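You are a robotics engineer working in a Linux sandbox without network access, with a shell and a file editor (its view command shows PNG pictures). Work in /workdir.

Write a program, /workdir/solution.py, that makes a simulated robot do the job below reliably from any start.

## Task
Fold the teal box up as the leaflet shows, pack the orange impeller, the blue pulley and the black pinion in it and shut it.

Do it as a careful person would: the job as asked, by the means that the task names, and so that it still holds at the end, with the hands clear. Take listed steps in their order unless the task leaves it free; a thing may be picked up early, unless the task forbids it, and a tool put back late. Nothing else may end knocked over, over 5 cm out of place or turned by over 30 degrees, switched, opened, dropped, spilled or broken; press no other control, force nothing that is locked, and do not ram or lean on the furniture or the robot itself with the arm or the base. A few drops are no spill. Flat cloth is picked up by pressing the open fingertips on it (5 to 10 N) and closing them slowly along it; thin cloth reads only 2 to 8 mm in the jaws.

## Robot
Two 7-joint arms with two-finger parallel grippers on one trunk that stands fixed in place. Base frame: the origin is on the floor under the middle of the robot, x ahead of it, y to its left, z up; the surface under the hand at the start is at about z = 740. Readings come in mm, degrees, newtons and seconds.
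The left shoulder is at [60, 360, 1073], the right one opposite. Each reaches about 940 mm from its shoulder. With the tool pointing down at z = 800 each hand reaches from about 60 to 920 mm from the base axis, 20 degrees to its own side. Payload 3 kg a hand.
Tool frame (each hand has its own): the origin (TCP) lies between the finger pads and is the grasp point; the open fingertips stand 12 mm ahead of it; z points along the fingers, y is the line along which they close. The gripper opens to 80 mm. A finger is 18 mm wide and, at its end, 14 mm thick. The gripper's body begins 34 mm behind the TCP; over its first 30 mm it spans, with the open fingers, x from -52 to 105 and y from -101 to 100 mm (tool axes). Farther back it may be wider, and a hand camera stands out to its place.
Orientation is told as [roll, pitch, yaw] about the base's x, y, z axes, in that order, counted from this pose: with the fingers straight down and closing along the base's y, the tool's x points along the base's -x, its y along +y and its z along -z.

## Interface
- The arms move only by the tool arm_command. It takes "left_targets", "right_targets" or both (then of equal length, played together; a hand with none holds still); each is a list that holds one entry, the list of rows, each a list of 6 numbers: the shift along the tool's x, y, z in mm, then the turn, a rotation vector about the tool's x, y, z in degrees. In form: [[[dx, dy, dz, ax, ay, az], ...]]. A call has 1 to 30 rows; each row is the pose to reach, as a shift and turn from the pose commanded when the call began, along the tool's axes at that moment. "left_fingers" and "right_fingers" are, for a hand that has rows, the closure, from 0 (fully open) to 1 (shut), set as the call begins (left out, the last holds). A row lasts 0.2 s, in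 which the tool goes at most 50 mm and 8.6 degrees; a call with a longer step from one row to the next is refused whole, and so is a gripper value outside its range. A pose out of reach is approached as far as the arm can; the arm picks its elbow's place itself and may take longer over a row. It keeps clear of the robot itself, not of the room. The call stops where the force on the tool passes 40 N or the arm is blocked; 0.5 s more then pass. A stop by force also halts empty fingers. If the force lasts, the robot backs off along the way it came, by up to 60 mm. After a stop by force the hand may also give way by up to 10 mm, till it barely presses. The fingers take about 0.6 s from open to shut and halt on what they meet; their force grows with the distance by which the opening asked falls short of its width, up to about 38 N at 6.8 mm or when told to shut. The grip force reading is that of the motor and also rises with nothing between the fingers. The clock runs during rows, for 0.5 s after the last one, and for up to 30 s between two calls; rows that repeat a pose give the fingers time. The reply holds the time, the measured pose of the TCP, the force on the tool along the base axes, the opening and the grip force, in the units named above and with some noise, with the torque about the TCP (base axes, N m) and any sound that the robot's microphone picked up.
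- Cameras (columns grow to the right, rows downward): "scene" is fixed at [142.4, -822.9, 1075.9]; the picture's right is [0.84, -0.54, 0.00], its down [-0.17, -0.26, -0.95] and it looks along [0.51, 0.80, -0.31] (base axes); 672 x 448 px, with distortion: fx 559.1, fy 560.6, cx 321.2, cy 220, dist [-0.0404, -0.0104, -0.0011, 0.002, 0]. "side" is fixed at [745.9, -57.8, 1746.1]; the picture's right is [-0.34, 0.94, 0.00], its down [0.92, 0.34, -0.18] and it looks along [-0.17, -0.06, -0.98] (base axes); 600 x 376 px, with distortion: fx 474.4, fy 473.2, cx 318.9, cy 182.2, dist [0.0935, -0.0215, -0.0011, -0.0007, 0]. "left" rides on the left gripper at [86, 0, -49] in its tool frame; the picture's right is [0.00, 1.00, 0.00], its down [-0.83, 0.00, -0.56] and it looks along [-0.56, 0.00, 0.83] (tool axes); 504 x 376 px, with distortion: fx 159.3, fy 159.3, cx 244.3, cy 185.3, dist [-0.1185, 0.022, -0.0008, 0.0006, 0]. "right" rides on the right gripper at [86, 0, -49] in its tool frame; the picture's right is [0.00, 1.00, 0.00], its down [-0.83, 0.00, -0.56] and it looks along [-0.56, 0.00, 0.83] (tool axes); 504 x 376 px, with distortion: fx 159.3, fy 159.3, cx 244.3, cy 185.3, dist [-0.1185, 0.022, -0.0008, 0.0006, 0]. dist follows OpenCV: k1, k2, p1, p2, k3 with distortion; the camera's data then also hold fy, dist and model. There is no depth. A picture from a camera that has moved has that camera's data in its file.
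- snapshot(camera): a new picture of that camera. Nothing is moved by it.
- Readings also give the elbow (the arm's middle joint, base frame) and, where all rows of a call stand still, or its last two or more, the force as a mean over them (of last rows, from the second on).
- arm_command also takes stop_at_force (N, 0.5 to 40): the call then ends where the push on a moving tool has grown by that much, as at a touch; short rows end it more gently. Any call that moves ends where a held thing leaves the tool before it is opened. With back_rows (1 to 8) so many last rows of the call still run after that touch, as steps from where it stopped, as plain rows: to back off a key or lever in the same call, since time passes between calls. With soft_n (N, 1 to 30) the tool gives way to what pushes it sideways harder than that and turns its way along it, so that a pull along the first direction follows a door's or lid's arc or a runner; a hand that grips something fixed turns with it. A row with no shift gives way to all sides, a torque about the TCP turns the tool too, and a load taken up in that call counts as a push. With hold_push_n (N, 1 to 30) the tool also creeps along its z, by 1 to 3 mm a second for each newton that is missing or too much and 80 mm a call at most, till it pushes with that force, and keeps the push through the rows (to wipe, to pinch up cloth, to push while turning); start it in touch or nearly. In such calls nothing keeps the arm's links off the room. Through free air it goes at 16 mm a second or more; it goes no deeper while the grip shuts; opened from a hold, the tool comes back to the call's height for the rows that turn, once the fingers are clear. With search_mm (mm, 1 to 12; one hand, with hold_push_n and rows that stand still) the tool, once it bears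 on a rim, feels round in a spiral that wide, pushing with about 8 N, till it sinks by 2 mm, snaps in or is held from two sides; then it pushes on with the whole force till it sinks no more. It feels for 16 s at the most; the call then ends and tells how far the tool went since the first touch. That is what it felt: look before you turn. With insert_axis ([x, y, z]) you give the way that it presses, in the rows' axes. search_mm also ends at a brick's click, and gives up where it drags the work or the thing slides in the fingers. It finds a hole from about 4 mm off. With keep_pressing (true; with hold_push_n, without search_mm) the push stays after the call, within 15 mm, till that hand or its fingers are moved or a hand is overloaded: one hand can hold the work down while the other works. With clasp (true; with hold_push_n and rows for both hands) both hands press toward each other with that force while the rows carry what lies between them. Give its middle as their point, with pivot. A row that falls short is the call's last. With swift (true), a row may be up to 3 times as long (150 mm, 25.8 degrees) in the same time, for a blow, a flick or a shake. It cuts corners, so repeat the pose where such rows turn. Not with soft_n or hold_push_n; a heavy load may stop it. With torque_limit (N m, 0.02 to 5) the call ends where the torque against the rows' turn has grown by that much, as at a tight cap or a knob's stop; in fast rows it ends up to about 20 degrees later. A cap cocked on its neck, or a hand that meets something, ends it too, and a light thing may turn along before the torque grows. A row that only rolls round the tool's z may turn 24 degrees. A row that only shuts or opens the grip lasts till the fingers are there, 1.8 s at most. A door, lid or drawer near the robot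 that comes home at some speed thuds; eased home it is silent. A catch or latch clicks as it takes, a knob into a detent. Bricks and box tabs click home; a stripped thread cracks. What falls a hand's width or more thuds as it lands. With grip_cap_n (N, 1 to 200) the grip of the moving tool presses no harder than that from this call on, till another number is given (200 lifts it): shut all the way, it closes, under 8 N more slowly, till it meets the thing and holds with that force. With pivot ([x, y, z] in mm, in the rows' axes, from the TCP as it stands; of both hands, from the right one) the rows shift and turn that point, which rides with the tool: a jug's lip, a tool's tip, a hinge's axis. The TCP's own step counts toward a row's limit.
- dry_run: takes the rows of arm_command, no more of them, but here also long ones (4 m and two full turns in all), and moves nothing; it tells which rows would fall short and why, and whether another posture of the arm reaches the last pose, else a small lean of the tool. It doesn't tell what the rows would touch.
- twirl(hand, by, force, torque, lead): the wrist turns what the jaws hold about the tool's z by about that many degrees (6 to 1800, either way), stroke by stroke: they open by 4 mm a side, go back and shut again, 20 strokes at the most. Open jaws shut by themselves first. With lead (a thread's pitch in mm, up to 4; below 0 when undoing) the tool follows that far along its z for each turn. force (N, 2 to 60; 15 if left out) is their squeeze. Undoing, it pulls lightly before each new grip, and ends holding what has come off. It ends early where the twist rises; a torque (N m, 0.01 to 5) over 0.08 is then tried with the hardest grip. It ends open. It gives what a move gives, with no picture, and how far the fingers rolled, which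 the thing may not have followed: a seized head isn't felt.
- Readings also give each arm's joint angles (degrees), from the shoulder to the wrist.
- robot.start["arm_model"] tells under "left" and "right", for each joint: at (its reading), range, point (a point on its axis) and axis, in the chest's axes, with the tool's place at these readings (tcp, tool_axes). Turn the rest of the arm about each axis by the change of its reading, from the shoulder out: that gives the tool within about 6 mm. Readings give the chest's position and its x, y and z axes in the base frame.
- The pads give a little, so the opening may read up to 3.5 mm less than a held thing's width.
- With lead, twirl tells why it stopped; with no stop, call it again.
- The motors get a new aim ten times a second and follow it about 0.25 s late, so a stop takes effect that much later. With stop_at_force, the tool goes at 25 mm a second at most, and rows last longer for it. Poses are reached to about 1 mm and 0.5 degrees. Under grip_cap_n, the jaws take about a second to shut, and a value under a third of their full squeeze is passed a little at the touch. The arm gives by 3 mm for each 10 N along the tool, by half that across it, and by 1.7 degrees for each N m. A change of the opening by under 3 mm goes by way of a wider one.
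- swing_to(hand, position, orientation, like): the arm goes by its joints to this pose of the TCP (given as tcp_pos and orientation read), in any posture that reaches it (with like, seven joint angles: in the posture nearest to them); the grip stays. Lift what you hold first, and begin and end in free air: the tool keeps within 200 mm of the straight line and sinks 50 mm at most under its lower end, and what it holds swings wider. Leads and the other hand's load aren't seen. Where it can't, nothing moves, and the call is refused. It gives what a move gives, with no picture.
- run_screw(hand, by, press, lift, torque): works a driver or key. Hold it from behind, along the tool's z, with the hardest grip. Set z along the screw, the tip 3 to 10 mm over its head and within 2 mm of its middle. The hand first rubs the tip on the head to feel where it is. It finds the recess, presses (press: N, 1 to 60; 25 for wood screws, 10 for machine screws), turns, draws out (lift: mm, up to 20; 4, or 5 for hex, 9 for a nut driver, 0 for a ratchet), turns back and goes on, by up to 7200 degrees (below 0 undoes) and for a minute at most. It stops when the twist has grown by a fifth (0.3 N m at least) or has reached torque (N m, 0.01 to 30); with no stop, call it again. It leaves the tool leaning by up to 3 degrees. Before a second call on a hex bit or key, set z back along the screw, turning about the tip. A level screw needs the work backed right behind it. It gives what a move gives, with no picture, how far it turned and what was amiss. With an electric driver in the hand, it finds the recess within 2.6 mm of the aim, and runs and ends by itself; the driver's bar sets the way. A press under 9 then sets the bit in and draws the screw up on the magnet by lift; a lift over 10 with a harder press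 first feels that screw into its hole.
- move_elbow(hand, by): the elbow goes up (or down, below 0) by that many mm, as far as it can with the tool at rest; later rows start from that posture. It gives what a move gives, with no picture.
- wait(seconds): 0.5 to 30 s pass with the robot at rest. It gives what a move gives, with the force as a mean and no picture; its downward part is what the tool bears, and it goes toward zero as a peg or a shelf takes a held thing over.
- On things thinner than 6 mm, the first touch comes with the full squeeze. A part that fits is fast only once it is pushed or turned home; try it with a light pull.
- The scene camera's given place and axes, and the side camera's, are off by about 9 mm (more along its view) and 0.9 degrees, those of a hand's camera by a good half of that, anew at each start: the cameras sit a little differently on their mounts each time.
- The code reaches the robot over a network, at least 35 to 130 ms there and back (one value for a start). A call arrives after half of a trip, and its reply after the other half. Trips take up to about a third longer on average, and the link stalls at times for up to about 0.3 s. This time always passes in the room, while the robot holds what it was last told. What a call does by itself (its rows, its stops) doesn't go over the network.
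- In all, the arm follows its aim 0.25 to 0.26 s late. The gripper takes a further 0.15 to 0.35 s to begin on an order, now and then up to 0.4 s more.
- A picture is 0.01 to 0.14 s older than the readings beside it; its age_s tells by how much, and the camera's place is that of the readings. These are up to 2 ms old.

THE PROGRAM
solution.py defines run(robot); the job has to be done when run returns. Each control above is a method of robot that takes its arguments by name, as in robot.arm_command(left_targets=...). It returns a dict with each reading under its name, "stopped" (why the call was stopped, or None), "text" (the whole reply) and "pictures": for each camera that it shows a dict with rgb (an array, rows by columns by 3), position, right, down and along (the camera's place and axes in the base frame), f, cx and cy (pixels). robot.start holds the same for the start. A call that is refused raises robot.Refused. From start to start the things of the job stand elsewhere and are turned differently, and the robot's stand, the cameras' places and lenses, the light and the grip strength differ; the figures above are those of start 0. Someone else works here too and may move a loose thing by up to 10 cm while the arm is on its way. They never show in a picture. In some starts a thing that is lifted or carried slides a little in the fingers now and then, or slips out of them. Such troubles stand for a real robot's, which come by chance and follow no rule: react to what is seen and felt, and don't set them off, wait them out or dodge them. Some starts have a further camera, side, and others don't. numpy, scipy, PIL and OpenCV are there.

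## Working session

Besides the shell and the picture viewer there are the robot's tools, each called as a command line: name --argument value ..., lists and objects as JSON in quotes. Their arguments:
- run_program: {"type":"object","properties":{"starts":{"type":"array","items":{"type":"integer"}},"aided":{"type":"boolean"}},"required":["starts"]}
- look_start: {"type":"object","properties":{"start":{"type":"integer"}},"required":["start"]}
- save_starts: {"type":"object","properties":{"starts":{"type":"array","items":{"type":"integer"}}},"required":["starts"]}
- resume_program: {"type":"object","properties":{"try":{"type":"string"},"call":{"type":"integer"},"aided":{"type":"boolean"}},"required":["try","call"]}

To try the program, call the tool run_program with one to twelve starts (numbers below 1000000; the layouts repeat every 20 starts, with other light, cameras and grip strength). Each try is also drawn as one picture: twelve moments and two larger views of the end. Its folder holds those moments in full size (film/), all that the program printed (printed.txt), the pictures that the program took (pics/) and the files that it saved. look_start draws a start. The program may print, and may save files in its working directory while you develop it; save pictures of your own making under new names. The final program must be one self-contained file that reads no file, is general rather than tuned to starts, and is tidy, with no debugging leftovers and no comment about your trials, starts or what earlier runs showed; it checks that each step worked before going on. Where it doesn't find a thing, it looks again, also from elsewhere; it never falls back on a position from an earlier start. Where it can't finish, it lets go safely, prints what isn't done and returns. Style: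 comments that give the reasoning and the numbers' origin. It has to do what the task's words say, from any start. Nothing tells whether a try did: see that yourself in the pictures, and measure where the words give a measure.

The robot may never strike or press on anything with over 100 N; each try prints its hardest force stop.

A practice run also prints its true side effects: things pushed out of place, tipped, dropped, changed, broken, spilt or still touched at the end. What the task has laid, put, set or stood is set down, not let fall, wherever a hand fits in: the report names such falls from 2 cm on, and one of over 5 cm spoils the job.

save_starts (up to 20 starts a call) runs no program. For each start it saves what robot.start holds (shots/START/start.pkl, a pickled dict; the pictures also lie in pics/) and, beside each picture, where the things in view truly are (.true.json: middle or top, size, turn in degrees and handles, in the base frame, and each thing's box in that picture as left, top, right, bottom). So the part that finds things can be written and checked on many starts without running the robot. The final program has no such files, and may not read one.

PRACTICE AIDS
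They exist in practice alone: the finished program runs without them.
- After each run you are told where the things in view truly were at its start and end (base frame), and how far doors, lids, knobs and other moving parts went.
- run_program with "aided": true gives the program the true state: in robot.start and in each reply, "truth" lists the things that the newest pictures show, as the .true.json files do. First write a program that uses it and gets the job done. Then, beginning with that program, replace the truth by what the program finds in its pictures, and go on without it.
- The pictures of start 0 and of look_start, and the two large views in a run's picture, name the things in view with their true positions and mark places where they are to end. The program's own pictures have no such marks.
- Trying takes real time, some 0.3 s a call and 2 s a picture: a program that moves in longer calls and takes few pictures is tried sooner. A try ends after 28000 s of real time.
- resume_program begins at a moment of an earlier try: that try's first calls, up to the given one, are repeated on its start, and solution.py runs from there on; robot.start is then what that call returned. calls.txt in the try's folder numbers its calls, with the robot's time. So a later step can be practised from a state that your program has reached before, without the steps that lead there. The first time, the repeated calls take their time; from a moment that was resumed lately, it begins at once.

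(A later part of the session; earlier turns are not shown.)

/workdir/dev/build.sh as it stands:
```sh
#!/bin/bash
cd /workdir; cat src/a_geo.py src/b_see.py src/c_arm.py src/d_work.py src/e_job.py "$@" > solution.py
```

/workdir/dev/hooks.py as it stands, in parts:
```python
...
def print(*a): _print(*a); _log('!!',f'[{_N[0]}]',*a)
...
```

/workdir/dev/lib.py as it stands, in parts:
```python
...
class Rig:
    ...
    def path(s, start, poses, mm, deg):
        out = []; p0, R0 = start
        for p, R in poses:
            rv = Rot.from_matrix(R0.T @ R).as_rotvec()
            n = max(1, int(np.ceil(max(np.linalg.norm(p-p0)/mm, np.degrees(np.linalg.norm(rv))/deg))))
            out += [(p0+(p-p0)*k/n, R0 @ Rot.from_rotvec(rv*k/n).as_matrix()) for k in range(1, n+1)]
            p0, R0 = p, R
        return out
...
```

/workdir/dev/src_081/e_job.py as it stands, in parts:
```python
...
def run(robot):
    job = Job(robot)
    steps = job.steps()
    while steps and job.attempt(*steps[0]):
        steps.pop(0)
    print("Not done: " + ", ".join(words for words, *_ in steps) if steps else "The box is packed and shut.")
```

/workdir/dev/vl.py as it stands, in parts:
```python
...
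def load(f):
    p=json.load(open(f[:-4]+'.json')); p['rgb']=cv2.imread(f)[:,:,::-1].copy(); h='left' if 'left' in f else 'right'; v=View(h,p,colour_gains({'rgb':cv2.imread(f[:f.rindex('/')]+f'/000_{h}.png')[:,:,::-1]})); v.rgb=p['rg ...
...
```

```bash
cd /workdir && sed -n 1160,1510p solution.py
```

```text
        self.look(**{crease.name: 20})

    def fold_panel(self, least, *creases):
        """Fold a panel well past its mark: card springs back to about half of its deepest fold."""
        crease = creases[self.stance(*(crease.plan() for crease in creases))]
        name, hand = crease.name, crease.lifter
        self.hover(crease.holder, crease.hold, gap=76)
        self.hover(hand, crease.beside(0), gap=0)
        self.check_unmoved()
        # The holder takes the card down to the table, where friction has to bear the peel's 10 N.
        self.seesaw()
        self.hold_down(crease.holder, crease.hold, 29)
        self.check_unmoved()
        # From 8 degrees on, the edge is 6 mm off the table and the fingertip gets behind it.
        for _ in range(3):
            if self.state[name] < 8:
                self.peel(crease)
        if self.state[name] < 8:
            raise Fault(f"the {name} didn't come up")
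        first = self.state[name]
        depth = min(9, crease.length * sin(first) - CARD / 2)
        self.lower(hand, crease.behind(first, -12, depth))
        # The finger leads the arc at first, so that the edge doesn't slip over its tip.
        arc = [crease.behind(angle, np.interp(angle, (40, 90), (4.5, 0)), depth)
               for angle in (first, first, *np.arange(first, crease.over, 8), *[crease.over] * 4)]
        self.move(hand, *arc, step=8)
        self.move(hand, *(crease.behind(angle, 0, depth) for angle in np.arange(crease.over, 75, -10)),
                  crease.behind(75, -10, depth))
        self.state[name] = crease.over / 2
        self.park(hand)
        self.release(crease.holder, 9)
        self.move(crease.holder, crease.hold + 70 * Z, step=8)
        self.seesaw()
        self.park(crease.holder)
        # The lid comes back a little lower. A side has bent its ears back against the flat walls.
        others = ({"back wall": self.state["back wall"]} if self.tray_made else
                  {ear: -15 for ear, panel in PANELS.items() if panel.parent == name})
        self.look(**{name: crease.over / 2}, **others)
        if self.state[name] < least:
            raise Fault(f"the {name} doesn't stand")

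    def standing(self):
        return [side for side in SIDES if self.state[f"{side} side"] > 65]

    def fold_side(self, count):
        """Fold sides till so many stand. The first is the one that the arms get at best."""
        self.make_room(TRAY)
        if len(self.standing()) < count:
            sides = [side for side in SIDES if side not in self.standing()]
            if len(sides) == 2 and (self.taken & cover(box_pose(self.state), [(-260, 0, -180, 180)])).any():
                sides = ["near"]
            # Folded to 160 degrees, a side rests at 80. The holder leans back, so that the near
            # side passes under its camera.
            self.fold_panel(65, *(Crease(f"{side} side", 160, holder,
                                         by_tips(upright(X, -7), vec(15 if side == "near" else 25, 0, CARD)
                                                 + 70 * OUTWARD[holder]),
                                         -68 * OUTWARD[holder], upright(-OUTWARD[holder]))
                                  for side in sides for holder in HANDS))

    def hold_side(self, hand, side, worker_poses, gap):
        """Pinch a side near the hand's own end, while the other hand waits over its first pose."""
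        worker = HANDS[hand == "left"]
        grasp = side_pose(side, (55 if hand == "left" else 62) * OUTWARD[hand] + 36 * Z,
                          upright(OUTWARD[hand], 18))
        self.stance({hand: [grasp], worker: worker_poses})
        outward = 5 * PANELS[f"{side} side"].out
        self.hover(hand, grasp + outward, gap=50)
        self.hover(worker, worker_poses[0], gap=gap)
        self.check_unmoved()
        self.lower(hand, grasp + outward)
        self.pinch(hand, grasp, CARD)
        self.state[f"{side} side"] = 88.0
        self.check_unmoved()

    def fold_ear(self, side, end):
        """One finger sweeps the ear round its crease, till it lies along the side's inside."""
        self.make_room(TRAY)
        holder, hand = HANDS if end == "back" else HANDS[::-1]
        name, rest, R = f"{side} {end} ear", self.state[f"{side} side"], upright(OUTWARD[hand], 17)

        def pose(outward, beyond):
            """The inner finger, from the ear's crease; the TCP of the 34 mm open hand is 24 further."""
            tips = (outward + 24) * X + (83.2 + beyond) * OUTWARD[hand] + 23 * Z
            return side_pose(side, tips - TIP * R[:, 2], R)

        # The finger circles the crease at two thirds of the ear's 60 mm, and ends with the ear and
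        # the side between the jaws.
        way = [pose(42, 34), pose(-5, 38), pose(-25, 30), pose(-33, 12), pose(-33, -34), pose(-31.5, -34)]
        self.hold_side(holder, side, [way[0], way[-1]], 34)
        self.lower(hand, way[0])
        self.move(hand, *way[1:], step=12)
        # A back ear is squeezed flat and then rests square. A front ear is left springy, so that
        # it leans on the front wall and leaves room for the inner wall.
        if end == "back" and not 5 < self.grip(hand, 0) < 12:
            raise Fault(f"the {name} isn't between the fingers")
        self.move(hand, *[way[-1]] * 4, pose(-33, 24), gap=34, step=15)
        self.park(hand)
        self.let_go(holder, 40)
        self.park(holder)
        self.look(**{name: 93 if end == "back" else 77, f"{side} side": rest})
        if self.state[name] < 55:
            raise Fault(f"the {name} doesn't stay in")

    def fold_front(self):
        """Raise the front, roll its inner wall over the ears, and press the tabs home."""
        self.make_room(TRAY)

        def finger(y, z):
            """The left hand, 50 mm open, by its inner finger's back; the other ends outside the wall."""
            return by_edge(upright(X), vec(10, y, z), Y, 50)

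        def astride(y, z):
            return by_tips(upright(X), vec(10, y, z))

        self.hold_side("right", "near", [finger(-204, 2), finger(-42, 20)], 50)
        # With the blank tipped up, the finger gets a hold low on the edge, which then stays on it.
        # It starts 8 mm before the tabs.
        held = self.aim("right")
        self.move("right", held + 18 * Z, step=6)
        self.lower("left", finger(-204, 2))
        self.push("left", Y, 6)
        self.move("right", *[held] * 6, step=6)
        self.push("right", -Z, 14)
        self.hands.settle("left")
        # The edge is 106.5 mm from the front's crease; an arc of 101 keeps the finger pressing on it.
        arc = [finger(-86.5 - 101 * cos(angle), 101 * sin(angle) - np.interp(angle, (6, 69), (8.5, 10.5)))
               for angle in range(10, 91, 8)]
        self.move("left", *arc, step=15)
        self.look(front_wall=78, wall_top=21, inner_wall=9)
        if self.state["front wall"] < 50:
            raise Fault("the front didn't come up")
        self.hands.settle("left")
        # The second arc goes round the front wall's top, 55 mm up, till the inner wall lies level.
        arc = [finger(-86.5 + 40 * sin(angle), 55 + 38 * cos(angle)) for angle in range(15, 91, 15)]
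        self.move("left", *arc, finger(-42, 55), step=10)
        for _ in range(3):
            # The inner wall may have pushed an ear ahead of it; rocking it lets the ear slip back.
            self.move("left", *(finger(-42, z) for z in (52, 52, 66, 66) * 6), step=5)
            if not self.move("left", finger(-42, 20), step=4, stop_at_force=15):
                break
            self.move("left", finger(-42, 66), step=7)
        else:
            raise Fault("the inner wall doesn't go down")
        self.state.update({"front wall": 90.0, "wall top": 80.0, "inner wall": 99.0, "near side": 89.0,
                           "far side": 89.0, "near front ear": 90.0, "far front ear": 90.0})
        # The jaws squeeze the double wall, whose middle is at -83.2, till both tabs have clicked.
        self.hands.clicks = 0
        for _ in range(5):
            self.move("left", *[astride(-76.2, 13)] * 6, gap=24, step=4)
            self.move("left", *[astride(-83.2, 13)] * 9, gap=0, step=2)
            if self.hands.gap("left") < 4 * CARD:
                # The gripper's body presses the wall's top down between lightly shut fingers.
                self.grip("left", 0, grip_cap_n=6)
                self.move("left", astride(-83.2, -3), step=2, stop_at_force=25)
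            if self.hands.clicks >= 2:
                break
            # For the last 17 degrees the tabs rub on the floor, and may stall the squeeze. That tilts
            # the wall's top up; let back off the floor, they pass over it the next time.
            self.move("left", *[astride(-80, 16)] * 8, gap=42, step=4, grip_cap_n=200)
        self.let_go("left", 30)
        self.park("left")
        self.let_go("right", 40)
        self.park("right")
        self.look(front_wall=90)
        if self.hands.clicks < 2 or self.state["front wall"] < 80:
            raise Fault("the tabs aren't home")
        self.state["front wall"] = 90.0
        self.tray_made = True

    def raise_lid(self):
        """No finger gets under the lid. So the tray is rolled over the back wall's crease, while the
        table bears the lid; as the tray is set down again, back wall and lid come up."""
        self.make_room(WINGS)
        floor, aside = PANELS["floor"], PARK["left"] + -90 * Y
        # Rolled by 70 degrees, they stay up by 17: room for a finger, and not in the hands' way.
        roll = [about(floor.hinge, floor.axis, angle) @ BY_FRONT for angle in range(0, 71, 5)]
        self.move("left", aside)
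        self.stance({"left": [aside], "right": [roll[0], roll[-1]]})
        self.hover("right", BY_FRONT, gap=56)
        self.check_unmoved()
        self.lower("right", BY_FRONT)
        self.pinch("right", BY_FRONT, 3 * CARD)
        self.move("right", *roll, *roll[::-1], step=20)
        self.let_go("right", 56)
        self.park(*HANDS)
        self.look(back_wall=17)
        if self.state["back wall"] < 12:
            raise Fault("the lid doesn't stay up")

    def fold_lid_panel(self, name):
        """The lid has no catch: it is the far wing and the flap that hold it, by rubbing on the
        walls. So they are left springy; the near wing, which no finger will guide, is set square."""
        self.make_room(LID if name == "flap" else WINGS)
        hold = by_tips(upright(-Y, 10), vec(0, 175, CARD))
        least, crease = {
            "near wing": (85, Crease(name, 178, "right", by_tips(upright(Y, 15), vec(0, 299, CARD)),
                                     203 * Y, upright(-Y))),
            "far wing": (35, Crease(name, 92, "left", hold, 266 * Y, upright(Y), upright(Y, 10))),
            "flap": (70, Crease(name, 152, "left", hold, 0 * Y, upright(X), upright(Y, 10))),
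        }[name]
        if self.state[name] < least:
            self.fold_panel(least, crease)

    # ------------------------------------------------------------ packing and shutting

    def astray(self, names):
        """Which of these parts haven't been set down in their slots, or are seen over 11 mm off
        them, where they could block the next part, a wing or the flap."""
        self.move("left", *[Pose((-86, 0, 130), upright(X))] * 2)
        views = [self.hands.view("left")]
        for name in self.packed.copy():
            slot = box_pose(self.state) @ SLOTS[name].p * (1, 1, 0) + TABLE * Z
            if self.spot(name, views, slot, 60) is None or np.linalg.norm(self.parts[name] - slot) > 11:
                self.packed.remove(name)
        return [name for name in names if name not in self.packed]

    def pack(self, *names):
        """See that these parts are in their slots: one that falls may knock the others away."""
        self.park(*HANDS)
        self.look()
        self.hands.set_elbow("left", 15)
        for _ in range(4):
            slots = {name: box_pose(self.state) @ SLOTS[name] for name in self.astray(names)}
            if not slots:
                return
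            name = max(slots, key=lambda part: min(np.linalg.norm(self.parts[other] - slots[part].p)
                                                   for other in PARTS if other != part))
            grasp = self.pick(name)
            if grasp.R[2, 2] > -cos(4):
                # A leaning hand doesn't fit into the box, so a far part is fetched nearer first.
                self.set_aside(name, grasp, cover(box_pose(self.state), LID["fingers"]))
                self.pick(name)
            self.carry(name, slots[name] + GRASP[name] * Z)
            self.packed.add(name)
        raise Fault(f"the {name} doesn't stay in its place in the box")

    def guide_wings_in(self):
        """With the tray held, one finger swings the lid over and the other steers the far wing."""
        hold, wall, lid = by_tips(upright(-Y, 50), ON_FRONT), self.state["back wall"], self.state["lid"]
        first = lid_pose(wall, lid, 147, 35, aside=10)
        self.stance({"left": [hold], "right": [first, lid_pose(90, 24, 128, 35), lid_pose(90, 58, 128, 18, 92),
                                               on_lid(79, 95)]})
        self.hover("left", hold, gap=80)
        self.check_unmoved()
        self.hold_down("left", hold, 24)
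        self.check_unmoved()
        beyond = first + 45 * Y
        self.move("right", beyond.at_height(self.aim("right").p[2]), beyond, first + 4 * Y, gap=76)
        # The wings reach the side walls at 40 degrees; the lid waits before that.
        wait = max(24, lid + 5)
        self.move("right", *(lid_pose(angle, lid, 147, 35, aside=10) for angle in np.linspace(wall, 90, 8)),
                  *(lid_pose(90, max(lid, share * wait), reach, 35, aside=10)
                    for share, reach in ((0.4, 140), (0.75, 132), (1, 128))), step=25)
        # The outer finger folds the far wing in along its arc, and holds it so till it is inside.
        self.move("right", *(lid_pose(90, wait, 128, 35, wing, np.interp(wing, (45, 55, 65), (0, 4, 6)))
                             for wing in (45, 55, 65, 75, 85, 92, 92)), step=4)
        arc = [lid_pose(90, angle, 128, 47 - angle / 2, 92, np.interp(angle - wait, (0, 11), (6, 1)))
               for angle in (*np.arange(wait + 6, 53, 5.5), 58, 58)]
        self.move("right", *arc, step=6)
        self.move("right", lid_pose(90, 58, 128, 18, 92, aside=12), on_lid(60, 115), step=10)
        self.state.update({"back wall": 90.0, "lid": 60.0, "far wing": 90.0})
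        self.release("left", 3)

    def tuck_flap(self):
        """With the flap's edge just over the front wall, the left hand pushes it in behind that."""
        def tuck(y, z):
            return by_tips(upright(-Y, 45), vec(0, y, z))

        self.move("left", tuck(-110, 68), gap=0)
        self.move("right", on_lid(66, 105), on_lid(71, 95), on_lid(71, 95), gap=76, step=10)
        self.look(lid=71)
        self.move("left", *[tuck(-78, 68)] * 3, step=5)
        self.move("right", on_lid(76, 95), on_lid(79, 95), on_lid(79, 95), step=10)
        self.move("left", tuck(-130, 72))

    def shut(self):
        self.park(*HANDS)
        self.look(back_wall=self.state["back wall"], lid=self.state["lid"])
        # On a second try the wings may be inside already, or the flap too.
        if self.state["back wall"] + self.state["lid"] < 135:
            self.guide_wings_in()
        if self.state["back wall"] + self.state["lid"] < 168:
            self.tuck_flap()
        self.move("right", on_lid(85, 100), on_lid(91, 105), on_lid(91, 105), gap=76, step=5)
        self.state.update({"back wall": 90.0, "lid": 90.0, "flap": 90.0, "near wing": 90.0, "far wing": 90.0})
        self.leave("right", 60 * Z)
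        self.park("left")
        # Seen flat from behind, a lid that is 3 mm ajar stands out against the table. The last push
        # slides the box, and that looks much the same, so the place is fitted first.
        self.move("right", *[Pose((0, 100, 130), upright(Y, 30))] * 2)
        self.look()
        self.look(back_wall=90, lid=90)
        self.park("right")
        if self.state["back wall"] + self.state["lid"] < 176:
            raise Fault("the lid doesn't stay shut")

    # ------------------------------------------------------------ when a step fails

    def withdraw(self):
        """Set down what is held, open, and back away along the fingers."""
        if self.state["floor"]:
            self.seesaw()
        for hand in HANDS:
            self.hands.settle(hand)
            pose = self.hands.aim[hand]
            if self.hands.gap(hand) > 30 and self.hands.reading[f"{hand}_grasp_force"] > 10:
                self.hands.move({hand: [pose.at_height(TABLE + 18)]}, step=3, stop_at_force=3)
            self.grip(hand, min(80, self.hands.gap(hand) + 20), grip_cap_n=200)
            if pose.p[2] < TABLE + 150:
                self.leave(hand, -60 * self.aim(hand).R[:, 2])

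    def steps(self):
        """In the leaflet's order: each step's words, the creases that a failed try may leave bent,
        and how it is done."""
        sides, parts = ("near side", "far side"), list(SLOTS)
        return [
            ("find the blank and the parts", (), self.survey),
            ("fold a side", sides, partial(self.fold_side, 1)),
            ("fold the other side", sides, partial(self.fold_side, 2)),
            *((f"fold the {side} {end} ear", (f"{side} side", f"{side} {end} ear"),
               partial(self.fold_ear, side, end)) for end in ("back", "front") for side in SIDES),
            ("fold the front", ("front wall", "wall top", "inner wall"), self.fold_front),
            ("raise the back wall and the lid", ("back wall",), self.raise_lid),
            *((f"fold the {name}", ("back wall", name), partial(self.fold_lid_panel, name))
              for name in ("near wing", "far wing", "flap")),
            *((f"pack the {name}", (), partial(self.pack, *parts[:i + 1])) for i, name in enumerate(parts)),
            ("shut the lid", ("back wall", "lid"), self.shut),
        ]

    def attempt(self, words, creases, step):
        """Do a step. After a fault it lets go, looks at what the try has left, and begins again."""
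        for retry in range(6):
            try:
                if retry and creases:
                    self.park(*HANDS)
                    self.look(**{name: self.state[name] for name in creases})
                step()
                return True
            except (Fault, self.hands.robot.Refused) as fault:
                print(f"Trying to {words}: {fault}")
                with suppress(Fault, self.hands.robot.Refused):
                    self.withdraw()
        return False


def run(robot):
    job = Job(robot)
    steps = job.steps()
    while steps and job.attempt(*steps[0]):
        steps.pop(0)
    print("Not done: " + ", ".join(words for words, *_ in steps) if steps else "The box is packed and shut.")
```

View /workdir/dev/ends_082.png

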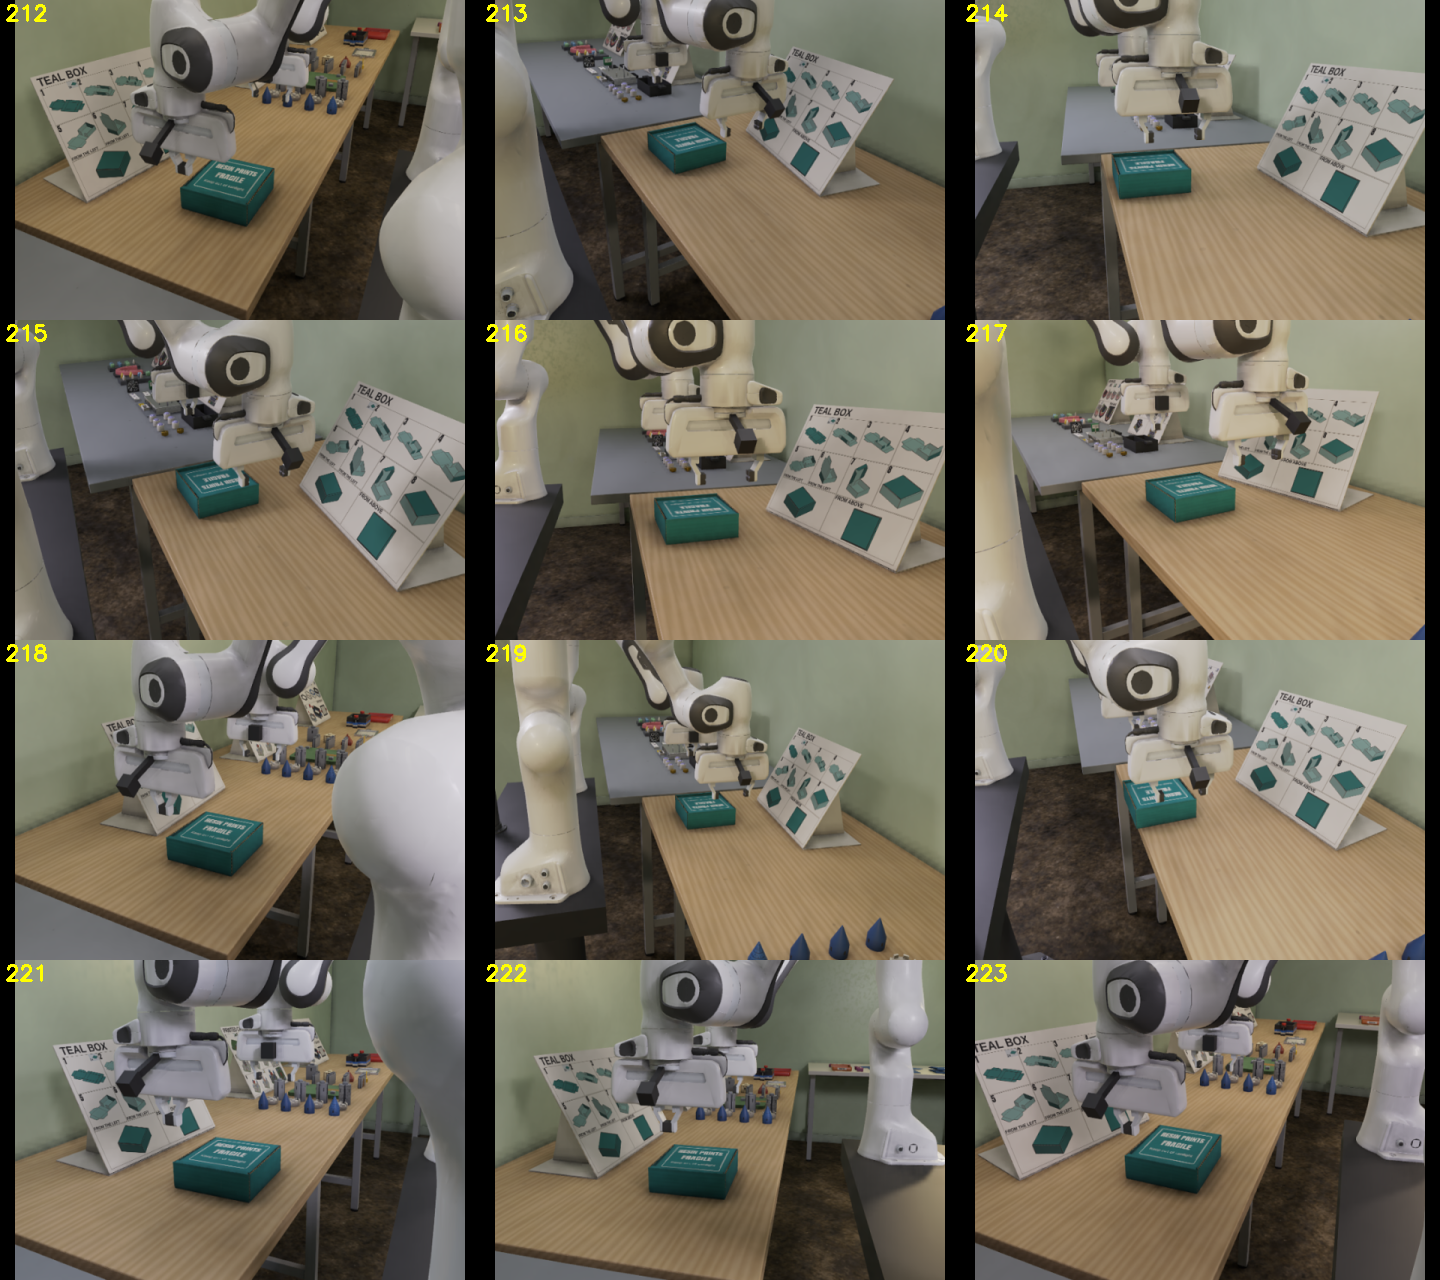

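```bash
cd /workdir && for s in 218 219; do echo == $s; ls runs/082_start$s/pics | wc -l; ls runs/082_start$s/pics | head -8; done; awk '{$1="";$2="";$3="";print}' runs/082_start218/calls.txt | sort | uniq -c | sort -rn | head; sed -n 1,70p runs/082_start219/calls.txt | tr '\n' ';'; echo; cat runs/082_start219/pics/$(ls runs/082_start219/pics | grep json | head -1)
```

```text
== 218
314
000_left.json
000_left.png
000_right.json
000_right.png
000_scene.json
000_scene.png
000_side.json
000_side.png
== 219
310
000_left.json
000_left.png
000_right.json
000_right.png
000_scene.json
000_scene.png
000_side.json
000_side.png
    411    arm_command
    153    snapshot
     25    swing_to
1 0.1 s snapshot;2 0.2 s snapshot;3 4.2 s arm_command;4 4.3 s snapshot;5 4.4 s snapshot;6 7.6 s arm_command;7 7.7 s snapshot;8 7.7 s snapshot;9 12.1 s arm_command;10 12.8 s arm_command;11 12.9 s snapshot;12 13.0 s snapshot;13 17.4 s arm_command;14 17.5 s snapshot;15 18.9 s arm_command;16 19.7 s arm_command;17 23.3 s arm_command;18 27.9 s arm_command;19 30.0 s arm_command;20 31.2 s arm_command;21 33.0 s arm_command;22 33.8 s arm_command;23 36.7 s arm_command;24 36.8 s snapshot;25 36.9 s snapshot;26 38.3 s arm_command;27 38.4 s snapshot;28 38.5 s snapshot;29 42.9 s arm_command;30 43.0 s snapshot;31 44.5 s arm_command;32 45.2 s arm_command;33 48.8 s arm_command;34 51.8 s arm_command;35 52.8 s arm_command;36 56.8 s arm_command;37 60.0 s arm_command;38 62.3 s arm_command;39 68.5 s arm_command;40 69.7 s arm_command;41 70.5 s arm_command;42 73.5 s arm_command;43 78.3 s arm_command;44 78.3 s snapshot;45 80.5 s arm_command;46 81.3 s arm_command;47 84.8 s arm_command;48 88.0 s arm_command;49 89.0 s arm_command;50 91.6 s arm_command;51 93.3 s arm_command;52 95.5 s arm_command;53 101.7 s arm_command;54 102.9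 s arm_command;55 105.6 s arm_command;56 110.8 s arm_command;57 110.9 s snapshot;58 113.8 s arm_command;59 114.6 s arm_command;60 118.2 s arm_command;61 121.1 s arm_command;62 122.2 s arm_command;63 125.9 s arm_command;64 127.5 s arm_command;65 129.7 s arm_command;66 135.9 s arm_command;67 137.1 s arm_command;68 137.8 s arm_command;69 140.2 s arm_command;70 142.2 s swing_to;
{"position": [511.2, 244.0, 1067.7], "right": [0.001, 1.0, 0.0007], "down": [0.8262, -0.0012, 0.5635], "along": [0.5635, -0.0, -0.8262], "f": 159.3, "cx": 244.3, "cy": 185.3, "fy": 159.3, "dist": [-0.1185, 0.022, -0.0008, 0.0006, 0], "model": "radial", "age_s": 0.025}
```

```bash
cd /workdir && tail -c 200 src/c_arm.py | cat -A | tail -5; head -3 src/d_work.py | cat -A; grep -n -B3 "^# -----------------------------------------------------------" solution.py | cat -A | cut -c1-80 | head -50; awk 'length>112' solution.py | wc -l
```

```text
                                                   orientation=self.reading[f"{hand}_orientation"])$
            except self.robot.Refused:$
                return$
            self.settle(hand)$
$
$
$
# ---------------------------------------------------------------- working on the box$
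27-    """A step did not go as it should."""$
28-$
29-$
30:# ---------------------------------------------------------------- geometry$
--$
79-    return Pose((x, y, TABLE), turn(Z, yaw))$
80-$
81-$
82:# ---------------------------------------------------------------- the box$
--$
157-    return [np.vstack([pose @ (rim + Z * CARD * ((eye - pose.p) @ pose.R[:, 
158-                       for pose, rim in placed]) for eye in eyes]$
159-$
160:# ---------------------------------------------------------------- seeing$
--$
422-    taken = cv2.morphologyEx(top & (1 - free), cv2.MORPH_OPEN, np.ones((5, 5
423-    return top > taken, taken > 0$
424-$
425:# ---------------------------------------------------------------- arms$
--$
635-$
636-$
637-$
638:# ---------------------------------------------------------------- working o
--$
846-                      (-58 < x) & (x < 111) & (abs(y) < 107)], [foot, TIP, -
847-$
848-$
849:# ---------------------------------------------------------------- the job$
0
```

```bash
cd /workdir && sed -n 10,26p runs/082_start219/calls.txt | tr '\n' ';'; echo; awk '$2>330 && $2<480' runs/082_start218/calls.txt | sed 's/arm_command/A/;s/snapshot/S/;s/ s / /' | tr '\n' ';'; echo; ls runs/082_start219/pics | grep png | head -22 | tr '\n' ' '; echo
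```

```text
10 12.8 s arm_command;11 12.9 s snapshot;12 13.0 s snapshot;13 17.4 s arm_command;14 17.5 s snapshot;15 18.9 s arm_command;16 19.7 s arm_command;17 23.3 s arm_command;18 27.9 s arm_command;19 30.0 s arm_command;20 31.2 s arm_command;21 33.0 s arm_command;22 33.8 s arm_command;23 36.7 s arm_command;24 36.8 s snapshot;25 36.9 s snapshot;26 38.3 s arm_command;
199 331.7 A;200 331.8 S;201 332.0 S;202 333.2 A;203 333.3 S;204 333.4 S;205 338.1 swing_to;206 340.1 A;207 341.2 A;208 343.3 A;209 344.5 A;210 344.6 S;211 344.8 S;212 346.0 A;213 348.9 A;214 350.7 A;215 350.8 S;216 350.9 S;217 352.3 A;218 355.4 A;219 358.6 A;220 360.8 A;221 361.9 A;222 363.3 A;223 365.9 A;224 367.1 A;225 368.0 A;226 370.1 A;227 370.3 S;228 370.4 S;229 372.1 A;230 372.2 S;231 372.4 S;232 374.3 swing_to;233 376.4 A;234 377.6 swing_to;235 378.8 A;236 380.4 A;237 382.6 swing_to;238 383.7 A;239 383.8 S;240 383.9 S;241 385.2 A;242 388.1 A;243 389.9 A;244 390.0 S;245 390.1 S;246 391.3 A;247 394.1 A;248 397.4 A;249 399.6 A;250 400.6 A;251 402.0 A;252 404.4 A;253 405.7 A;254 406.5 A;255 408.6 A;256 408.7 S;257 408.8 S;258 410.2 A;259 410.4 S;260 410.5 S;261 415.2 A;262 415.3 S;263 418.6 A;264 419.5 A;265 423.1 A;266 426.6 A;267 427.6 A;268 430.3 A;269 432.6 A;270 433.8 A;271 436.0 A;272 436.9 A;273 439.3 A;274 439.4 S;275 439.5 S;276 440.9 A;277 441.0 S;278 441.1 S;279 443.9 A;280 445.1 A;281 448.1 A;282 449.1 A;283 449.3 S;284 449.4 S;285 450.7 A;286 453.6 A;287 455.4 A;288 455.5 S;289 455.7 S;290 457.6 A;291 458.4 A;292 462.3 A;293 464.7 A;294 467.1 A;295 469.6 A;296 472.4 A;297 472.5 S;298 472.7 S;299 476.7 A;
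000_left.png 000_right.png 000_scene.png 000_side.png 001_left.png 002_right.png 004_left.png 005_right.png 008_left.png 009_right.png 013_left.png 014_right.png 016_left.png 029_left.png 030_right.png 033_left.png 034_right.png 036_left.png 056_left.png 073_left.png 095_left.png 096_right.png 
```

```bash
cd /workdir && python3 - <<'E'
import ast
before=ast.dump(ast.parse(open('solution.py').read()))
for f in ('a_geo','b_see','c_arm','d_work'):
    p=f'src/{f}.py'; s=open(p).read().strip('\n')
    open(p,'w').write(s+'\n\n\n')
p='src/e_job.py'; s=open(p).read().strip('\n'); open(p,'w').write(s+'\n')
import subprocess; subprocess.run(['bash','dev/build.sh'])
print('same code:', before==ast.dump(ast.parse(open('solution.py').read())))
E
diff dev/sol_082.py solution.py; cp solution.py dev/sol_083.py
```

```text
same code: True
159a160
> 
424a426
> 
635d636
< 
```

```bash
cd /workdir && python3 - <<'E'
import glob, cv2, json, numpy as np, os
def snaps(s):
    calls=[l.split() for l in open(f'runs/082_start{s}/calls.txt')]
    n=[int(c[0]) for c in calls if c[3]=='snapshot']
    f=sorted([p for p in glob.glob(f'runs/082_start{s}/pics/*.png') if not os.path.basename(p).startswith('000')],key=lambda p:int(os.path.basename(p).split('_')[0]))
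    print(s,len(n),len(f)); return dict(zip(n,f))
rows=[]
for s,cs in ((219,(11,14,27,30)),(218,(259,262,277,None))):
    d=snaps(s); t=[]
    for c in cs:
        if c is None:
            ks=[k for k in d if k>298 and 'left' in d[k]]; 
            ks=[k for k in ks if k+1 not in d and k-1 not in d]; c=ks[0]
        im=cv2.imread(d[c]); j=json.load(open(d[c][:-3]+'json')); print(s,c,d[c],j['position'])
        cv2.putText(im,f'{s} call {c}',(5,20),0,0.7,(0,255,255),2); t.append(im[:290])
    rows+= [np.hstack(t[:2]),np.hstack(t[2:])]
cv2.imwrite('dev/pinion_082.png',np.vstack(rows))
E
```

```text
219 151 151
219 11 runs/082_start219/pics/013_left.png [472.3, 110.6, 959.2]
219 14 runs/082_start219/pics/016_left.png [452.3, 150.4, 888.7]
219 27 runs/082_start219/pics/033_left.png [471.6, 110.7, 959.0]
219 30 runs/082_start219/pics/036_left.png [392.5, 72.8, 889.2]
218 153 153
218 259 runs/082_start218/pics/298_left.png [460.1, 232.7, 959.9]
218 262 runs/082_start218/pics/301_left.png [621.7, 50.9, 887.4]
218 277 runs/082_start218/pics/317_left.png [461.5, 234.0, 959.2]
218 323 runs/082_start218/pics/366_left.png [381.6, 192.9, 890.1]
```

View /workdir/dev/pinion_082.png

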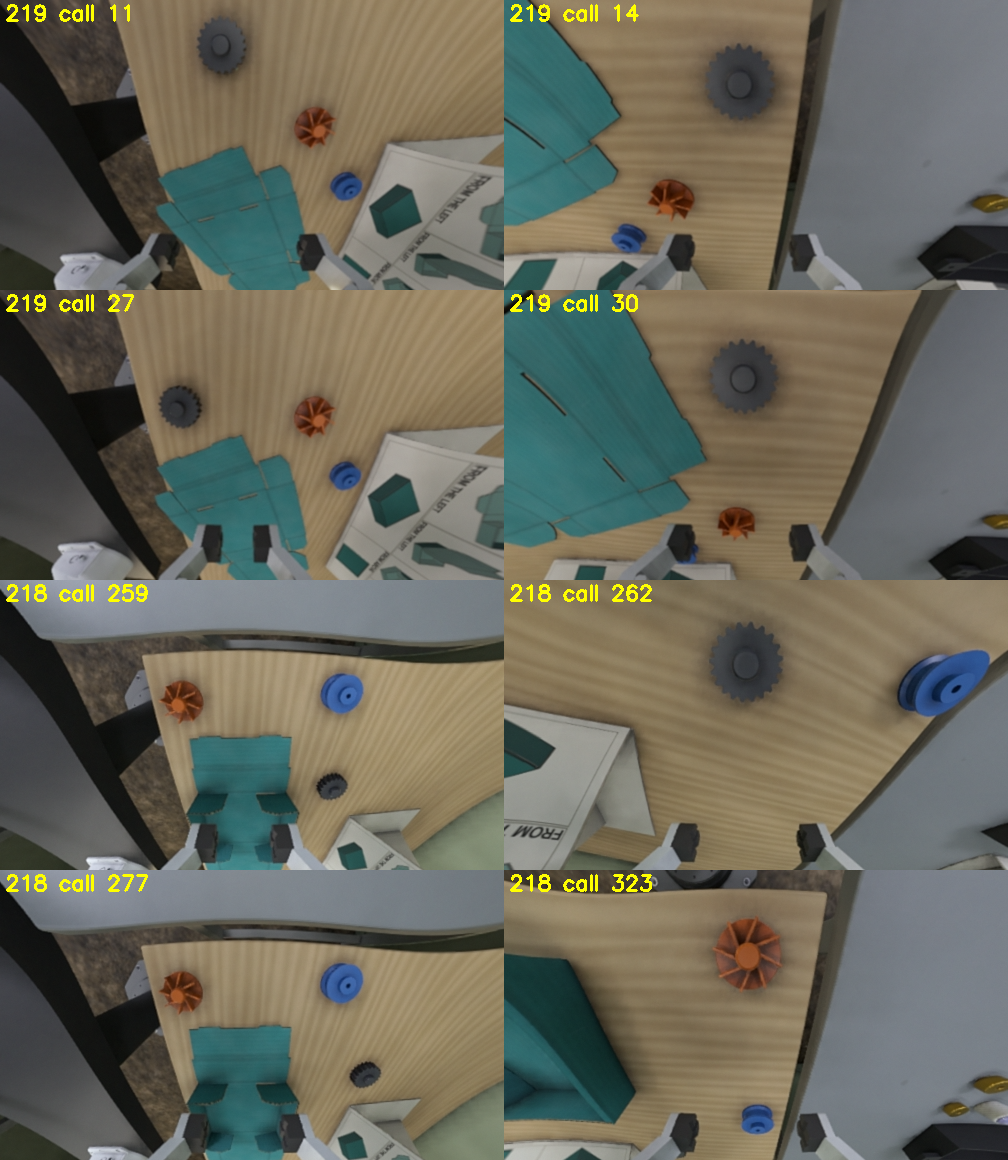

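run_program --starts '[224,225,226,227,228,229,230,231,232,233,234,235]'

```text
start 224: the program ran to its end; ended at 1040 s after 593 calls; force stops 0; side effects: none; picture: runs/083_start224/film.png
truly, at the start (base frame, mm): teal box middle [462.0, -231.0, 741.0], turned 164.0 degrees; orange impeller middle [560.0, 32.0, 752.0], turned -116.0 degrees; teal box inside top [462.0, -233.0, 743.0], turned 164.0 degrees; blue pulley middle [421.0, 93.0, 753.0], turned -171.0 degrees; black pinion middle [497.0, 112.0, 753.0], turned -96.0 degrees; teal box left back ear middle [535.0, -368.0, 741.0], turned to 0.0 degrees (shut 90.0, open 0.0); teal box left side middle [565.0, -260.0, 741.0], turned to -0.0 degrees (shut 90.0, open 0.0); teal box back wall middle [432.0, -339.0, 741.0], turned to -0.0 degrees (shut 90.0, open 0.0); teal box left lid wing middle [495.0, -471.0, 741.0], turned to 0.0 degrees (shut 90.0, open 0.0); teal box lid middle [402.0, -442.0, 741.0], turned to -0.0 degrees (shut 90.0, open 0.0); teal box left front ear middle [596.0, -152.0, 741.0], turned to -0.0 degrees (shut 90.0, open 0.0); teal box front wall middle [493.0, -123.0, 741.0], turned to -0.0 degrees (shut 90.0, open 0.0); teal box right back ear middle [329.0, -309.0, 741.0], turned to 0.0 degrees (shut 90.0, open 0.0); teal box inner wall middle [508.0, -68.0, 741.0], turned to -0.0 degrees (shut 90.0, open 0.0); teal box right side middle [359.0, -202.0, 741.0], turned to -0.0 degrees (shut 90.0, open 0.0); teal box wall top middle [501.0, -95.0, 741.0], turned to -0.0 degrees (shut 90.0, open 0.0)
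truly, at the end (base frame, mm): teal box middle [521.0, -45.0, 741.0], turned -179.0 degrees; orange impeller middle [553.0, -60.0, 755.0], turned -101.0 degrees; teal box inside top [521.0, -47.0, 743.0], turned -179.0 degrees; blue pulley middle [519.0, -12.0, 756.0], turned 100.0 degrees; black pinion middle [487.0, -62.0, 756.0], turned -95.0 degrees; teal box wall top middle [520.0, 38.0, 793.0], turned to 80.6 degrees (shut 90.0, open 0.0); teal box front wall middle [520.0, 41.0, 767.0], turned to 89.5 degrees (shut 90.0, open 0.0); teal box inner wall middle [520.0, 34.0, 768.0], turned to 98.5 degrees (shut 90.0, open 0.0); teal box lid flap middle [520.0, 31.0, 765.0], turned to 88.6 degrees (shut 90.0, open 0.0); teal box left front ear middle [572.0, 39.0, 767.0], turned to 89.6 degrees (shut 90.0, open 0.0); teal box right front ear middle [467.0, 37.0, 767.0], turned to 89.6 degrees (shut 90.0, open 0.0); teal box back wall middle [522.0, -132.0, 767.0], turned to 90.5 degrees (shut 90.0, open 0.0); teal box lid middle [521.0, -50.0, 789.0], turned to 91.8 degrees (shut 90.0, open 0.0); teal box right back ear middle [468.0, -128.0, 767.0], turned to 92.4 degrees (shut 90.0, open 0.0); teal box left back ear middle [575.0, -127.0, 767.0], turned to 92.1 degrees (shut 90.0, open 0.0); teal box left lid wing middle [598.0, -47.0, 769.0], turned to 87.9 degrees (shut 90.0, open 0.0)
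truly, parts that move: teal box left back ear turns from 90 (shut) to 0 (open) degrees: 0 at the start, -27.2 to 172.1 on the way, 92.1 at the end; teal box left side turns from 90 (shut) to 0 (open) degrees: -0 at the start, -0 to 146.7 on the way, 89.5 at the end; teal box back wall turns from 90 (shut) to 0 (open) degrees: -0 at the start, -0.5 to 90.6 on the way, 90.5 at the end; teal box left lid wing turns from 90 (shut) to 0 (open) degrees: 0 at the start, 0 to 93 on the way, 87.9 at the end; teal box lid turns from 90 (shut) to 0 (open) degrees: -0 at the start, -2.7 to 91.8 on the way, 91.8 at the end; teal box left front ear turns from 90 (shut) to 0 (open) degrees: -0 at the start, -27.2 to 151.5 on the way, 89.6 at the end; teal box front wall turns from 90 (shut) to 0 (open) degrees: -0 at the start, -0 to 90.6 on the way, 89.5 at the end; teal box right back ear turns from 90 (shut) to 0 (open) degrees: 0 at the start, -37.7 to 172.1 on the way, 92.4 at the end
Trying to fold a side: the impeller isn't in the hand
The box is packed and shut.

start 225: the program ran to its end; ended at 990 s after 571 calls; force stops 0; side effects: none; picture: runs/083_start225/film.png
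truly, at the start (base frame, mm): teal box middle [517.0, -173.0, 741.0], turned 178.0 degrees; orange impeller middle [746.0, 88.0, 752.0], turned -34.0 degrees; teal box inside top [517.0, -175.0, 743.0], turned 178.0 degrees; blue pulley middle [518.0, 101.0, 753.0], turned -56.0 degrees; black pinion middle [649.0, 82.0, 753.0], turned 37.0 degrees; teal box back wall middle [512.0, -285.0, 741.0], turned to -0.0 degrees (shut 90.0, open 0.0); teal box lid middle [508.0, -392.0, 741.0], turned to 0.0 degrees (shut 90.0, open 0.0); teal box right back ear middle [406.0, -280.0, 741.0], turned to 0.0 degrees (shut 90.0, open 0.0); teal box left back ear middle [619.0, -289.0, 741.0], turned to 0.0 degrees (shut 90.0, open 0.0); teal box right lid wing middle [411.0, -391.0, 741.0], turned to 0.0 degrees (shut 90.0, open 0.0); teal box left lid wing middle [605.0, -399.0, 741.0], turned to 0.0 degrees (shut 90.0, open 0.0); teal box right side middle [410.0, -169.0, 741.0], turned to -0.0 degrees (shut 90.0, open 0.0); teal box left side middle [624.0, -177.0, 741.0], turned to -0.0 degrees (shut 90.0, open 0.0); teal box inner wall middle [524.0, -3.0, 741.0], turned to -0.0 degrees (shut 90.0, open 0.0); teal box lid flap middle [504.0, -494.0, 741.0], turned to 0.0 degrees (shut 90.0, open 0.0); teal box wall top middle [523.0, -32.0, 741.0], turned to -0.0 degrees (shut 90.0, open 0.0)
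truly, at the end (base frame, mm): teal box middle [520.0, -48.0, 741.0], turned -179.0 degrees; orange impeller middle [556.0, -62.0, 755.0], turned 58.0 degrees; teal box inside top [520.0, -50.0, 743.0], turned -179.0 degrees; blue pulley middle [519.0, -10.0, 756.0], turned -145.0 degrees; black pinion middle [486.0, -63.0, 756.0], turned 53.0 degrees; teal box wall top middle [519.0, 35.0, 793.0], turned to 81.1 degrees (shut 90.0, open 0.0); teal box front wall middle [519.0, 38.0, 767.0], turned to 89.5 degrees (shut 90.0, open 0.0); teal box inner wall middle [519.0, 31.0, 768.0], turned to 98.0 degrees (shut 90.0, open 0.0); teal box lid flap middle [519.0, 28.0, 765.0], turned to 88.8 degrees (shut 90.0, open 0.0); teal box left front ear middle [571.0, 36.0, 767.0], turned to 89.6 degrees (shut 90.0, open 0.0); teal box right front ear middle [466.0, 34.0, 767.0], turned to 89.6 degrees (shut 90.0, open 0.0); teal box back wall middle [521.0, -135.0, 767.0], turned to 90.6 degrees (shut 90.0, open 0.0); teal box right back ear middle [468.0, -131.0, 767.0], turned to 92.9 degrees (shut 90.0, open 0.0); teal box lid middle [520.0, -53.0, 789.0], turned to 91.6 degrees (shut 90.0, open 0.0); teal box left back ear middle [574.0, -129.0, 767.0], turned to 93.3 degrees (shut 90.0, open 0.0); teal box left lid wing middle [598.0, -49.0, 770.0], turned to 87.9 degrees (shut 90.0, open 0.0)
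truly, parts that move: teal box back wall turns from 90 (shut) to 0 (open) degrees: -0 at the start, -0.3 to 90.6 on the way, 90.6 at the end; teal box lid turns from 90 (shut) to 0 (open) degrees: 0 at the start, -2 to 91.6 on the way, 91.6 at the end; teal box right back ear turns from 90 (shut) to 0 (open) degrees: 0 at the start, -35.3 to 172 on the way, 92.9 at the end; teal box left back ear turns from 90 (shut) to 0 (open) degrees: 0 at the start, -24 to 172 on the way, 93.3 at the end; teal box right lid wing turns from 90 (shut) to 0 (open) degrees: 0 at the start, -0.1 to 172 on the way, 92.5 at the end; teal box left lid wing turns from 90 (shut) to 0 (open) degrees: 0 at the start, 0 to 91.1 on the way, 87.9 at the end; teal box right side turns from 90 (shut) to 0 (open) degrees: -0 at the start, -0 to 149.3 on the way, 89.5 at the end; teal box left side turns from 90 (shut) to 0 (open) degrees: -0 at the start, -0 to 145.5 on the way, 89.5 at the end
Trying to pack the impeller: the impeller isn't in the hand
The box is packed and shut.

start 226: the program ran to its end; ended at 912 s after 548 calls; force stops 0; side effects: none; picture: runs/083_start226/film.png
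truly, at the start (base frame, mm): teal box middle [634.0, -141.0, 741.0], turned 146.0 degrees; orange impeller middle [729.0, 137.0, 752.0], turned 121.0 degrees; teal box inside top [634.0, -143.0, 743.0], turned 146.0 degrees; blue pulley middle [420.0, 29.0, 753.0], turned -98.0 degrees; black pinion middle [489.0, 184.0, 753.0], turned -101.0 degrees; teal box back wall middle [572.0, -235.0, 741.0], turned to -0.0 degrees (shut 90.0, open 0.0); teal box left back ear middle [661.0, -294.0, 741.0], turned to 0.0 degrees (shut 90.0, open 0.0); teal box lid middle [512.0, -323.0, 741.0], turned to 0.0 degrees (shut 90.0, open 0.0); teal box left side middle [723.0, -201.0, 741.0], turned to -0.0 degrees (shut 90.0, open 0.0); teal box left lid wing middle [591.0, -380.0, 741.0], turned to 0.0 degrees (shut 90.0, open 0.0); teal box right back ear middle [483.0, -175.0, 741.0], turned to 0.0 degrees (shut 90.0, open 0.0); teal box right front ear middle [608.0, 12.0, 741.0], turned to -0.0 degrees (shut 90.0, open 0.0); teal box right lid wing middle [430.0, -272.0, 741.0], turned to 0.0 degrees (shut 90.0, open 0.0); teal box right side middle [545.0, -82.0, 741.0], turned to -0.0 degrees (shut 90.0, open 0.0); teal box lid flap middle [455.0, -408.0, 741.0], turned to 0.0 degrees (shut 90.0, open 0.0); teal box inner wall middle [729.0, -1.0, 741.0], turned to -0.0 degrees (shut 90.0, open 0.0)
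truly, at the end (base frame, mm): teal box middle [528.0, -48.0, 741.0], turned -180.0 degrees; teal box inside top [528.0, -50.0, 743.0], turned -180.0 degrees; blue pulley middle [529.0, -14.0, 756.0], turned 172.0 degrees; black pinion middle [493.0, -61.0, 756.0], turned -100.0 degrees; teal box wall top middle [528.0, 36.0, 793.0], turned to 80.7 degrees (shut 90.0, open 0.0); teal box front wall middle [528.0, 39.0, 767.0], turned to 89.5 degrees (shut 90.0, open 0.0); teal box inner wall middle [528.0, 32.0, 768.0], turned to 98.4 degrees (shut 90.0, open 0.0); teal box lid flap middle [528.0, 28.0, 765.0], turned to 88.6 degrees (shut 90.0, open 0.0); teal box left front ear middle [580.0, 36.0, 767.0], turned to 89.6 degrees (shut 90.0, open 0.0); teal box right front ear middle [475.0, 35.0, 767.0], turned to 89.6 degrees (shut 90.0, open 0.0); teal box back wall middle [529.0, -134.0, 767.0], turned to 90.5 degrees (shut 90.0, open 0.0); teal box lid middle [528.0, -52.0, 789.0], turned to 91.8 degrees (shut 90.0, open 0.0); teal box right back ear middle [475.0, -130.0, 767.0], turned to 92.5 degrees (shut 90.0, open 0.0); teal box left back ear middle [582.0, -130.0, 767.0], turned to 92.2 degrees (shut 90.0, open 0.0); teal box right lid wing middle [452.0, -50.0, 769.0], turned to 92.1 degrees (shut 90.0, open 0.0); teal box left lid wing middle [606.0, -49.0, 769.0], turned to 87.9 degrees (shut 90.0, open 0.0)
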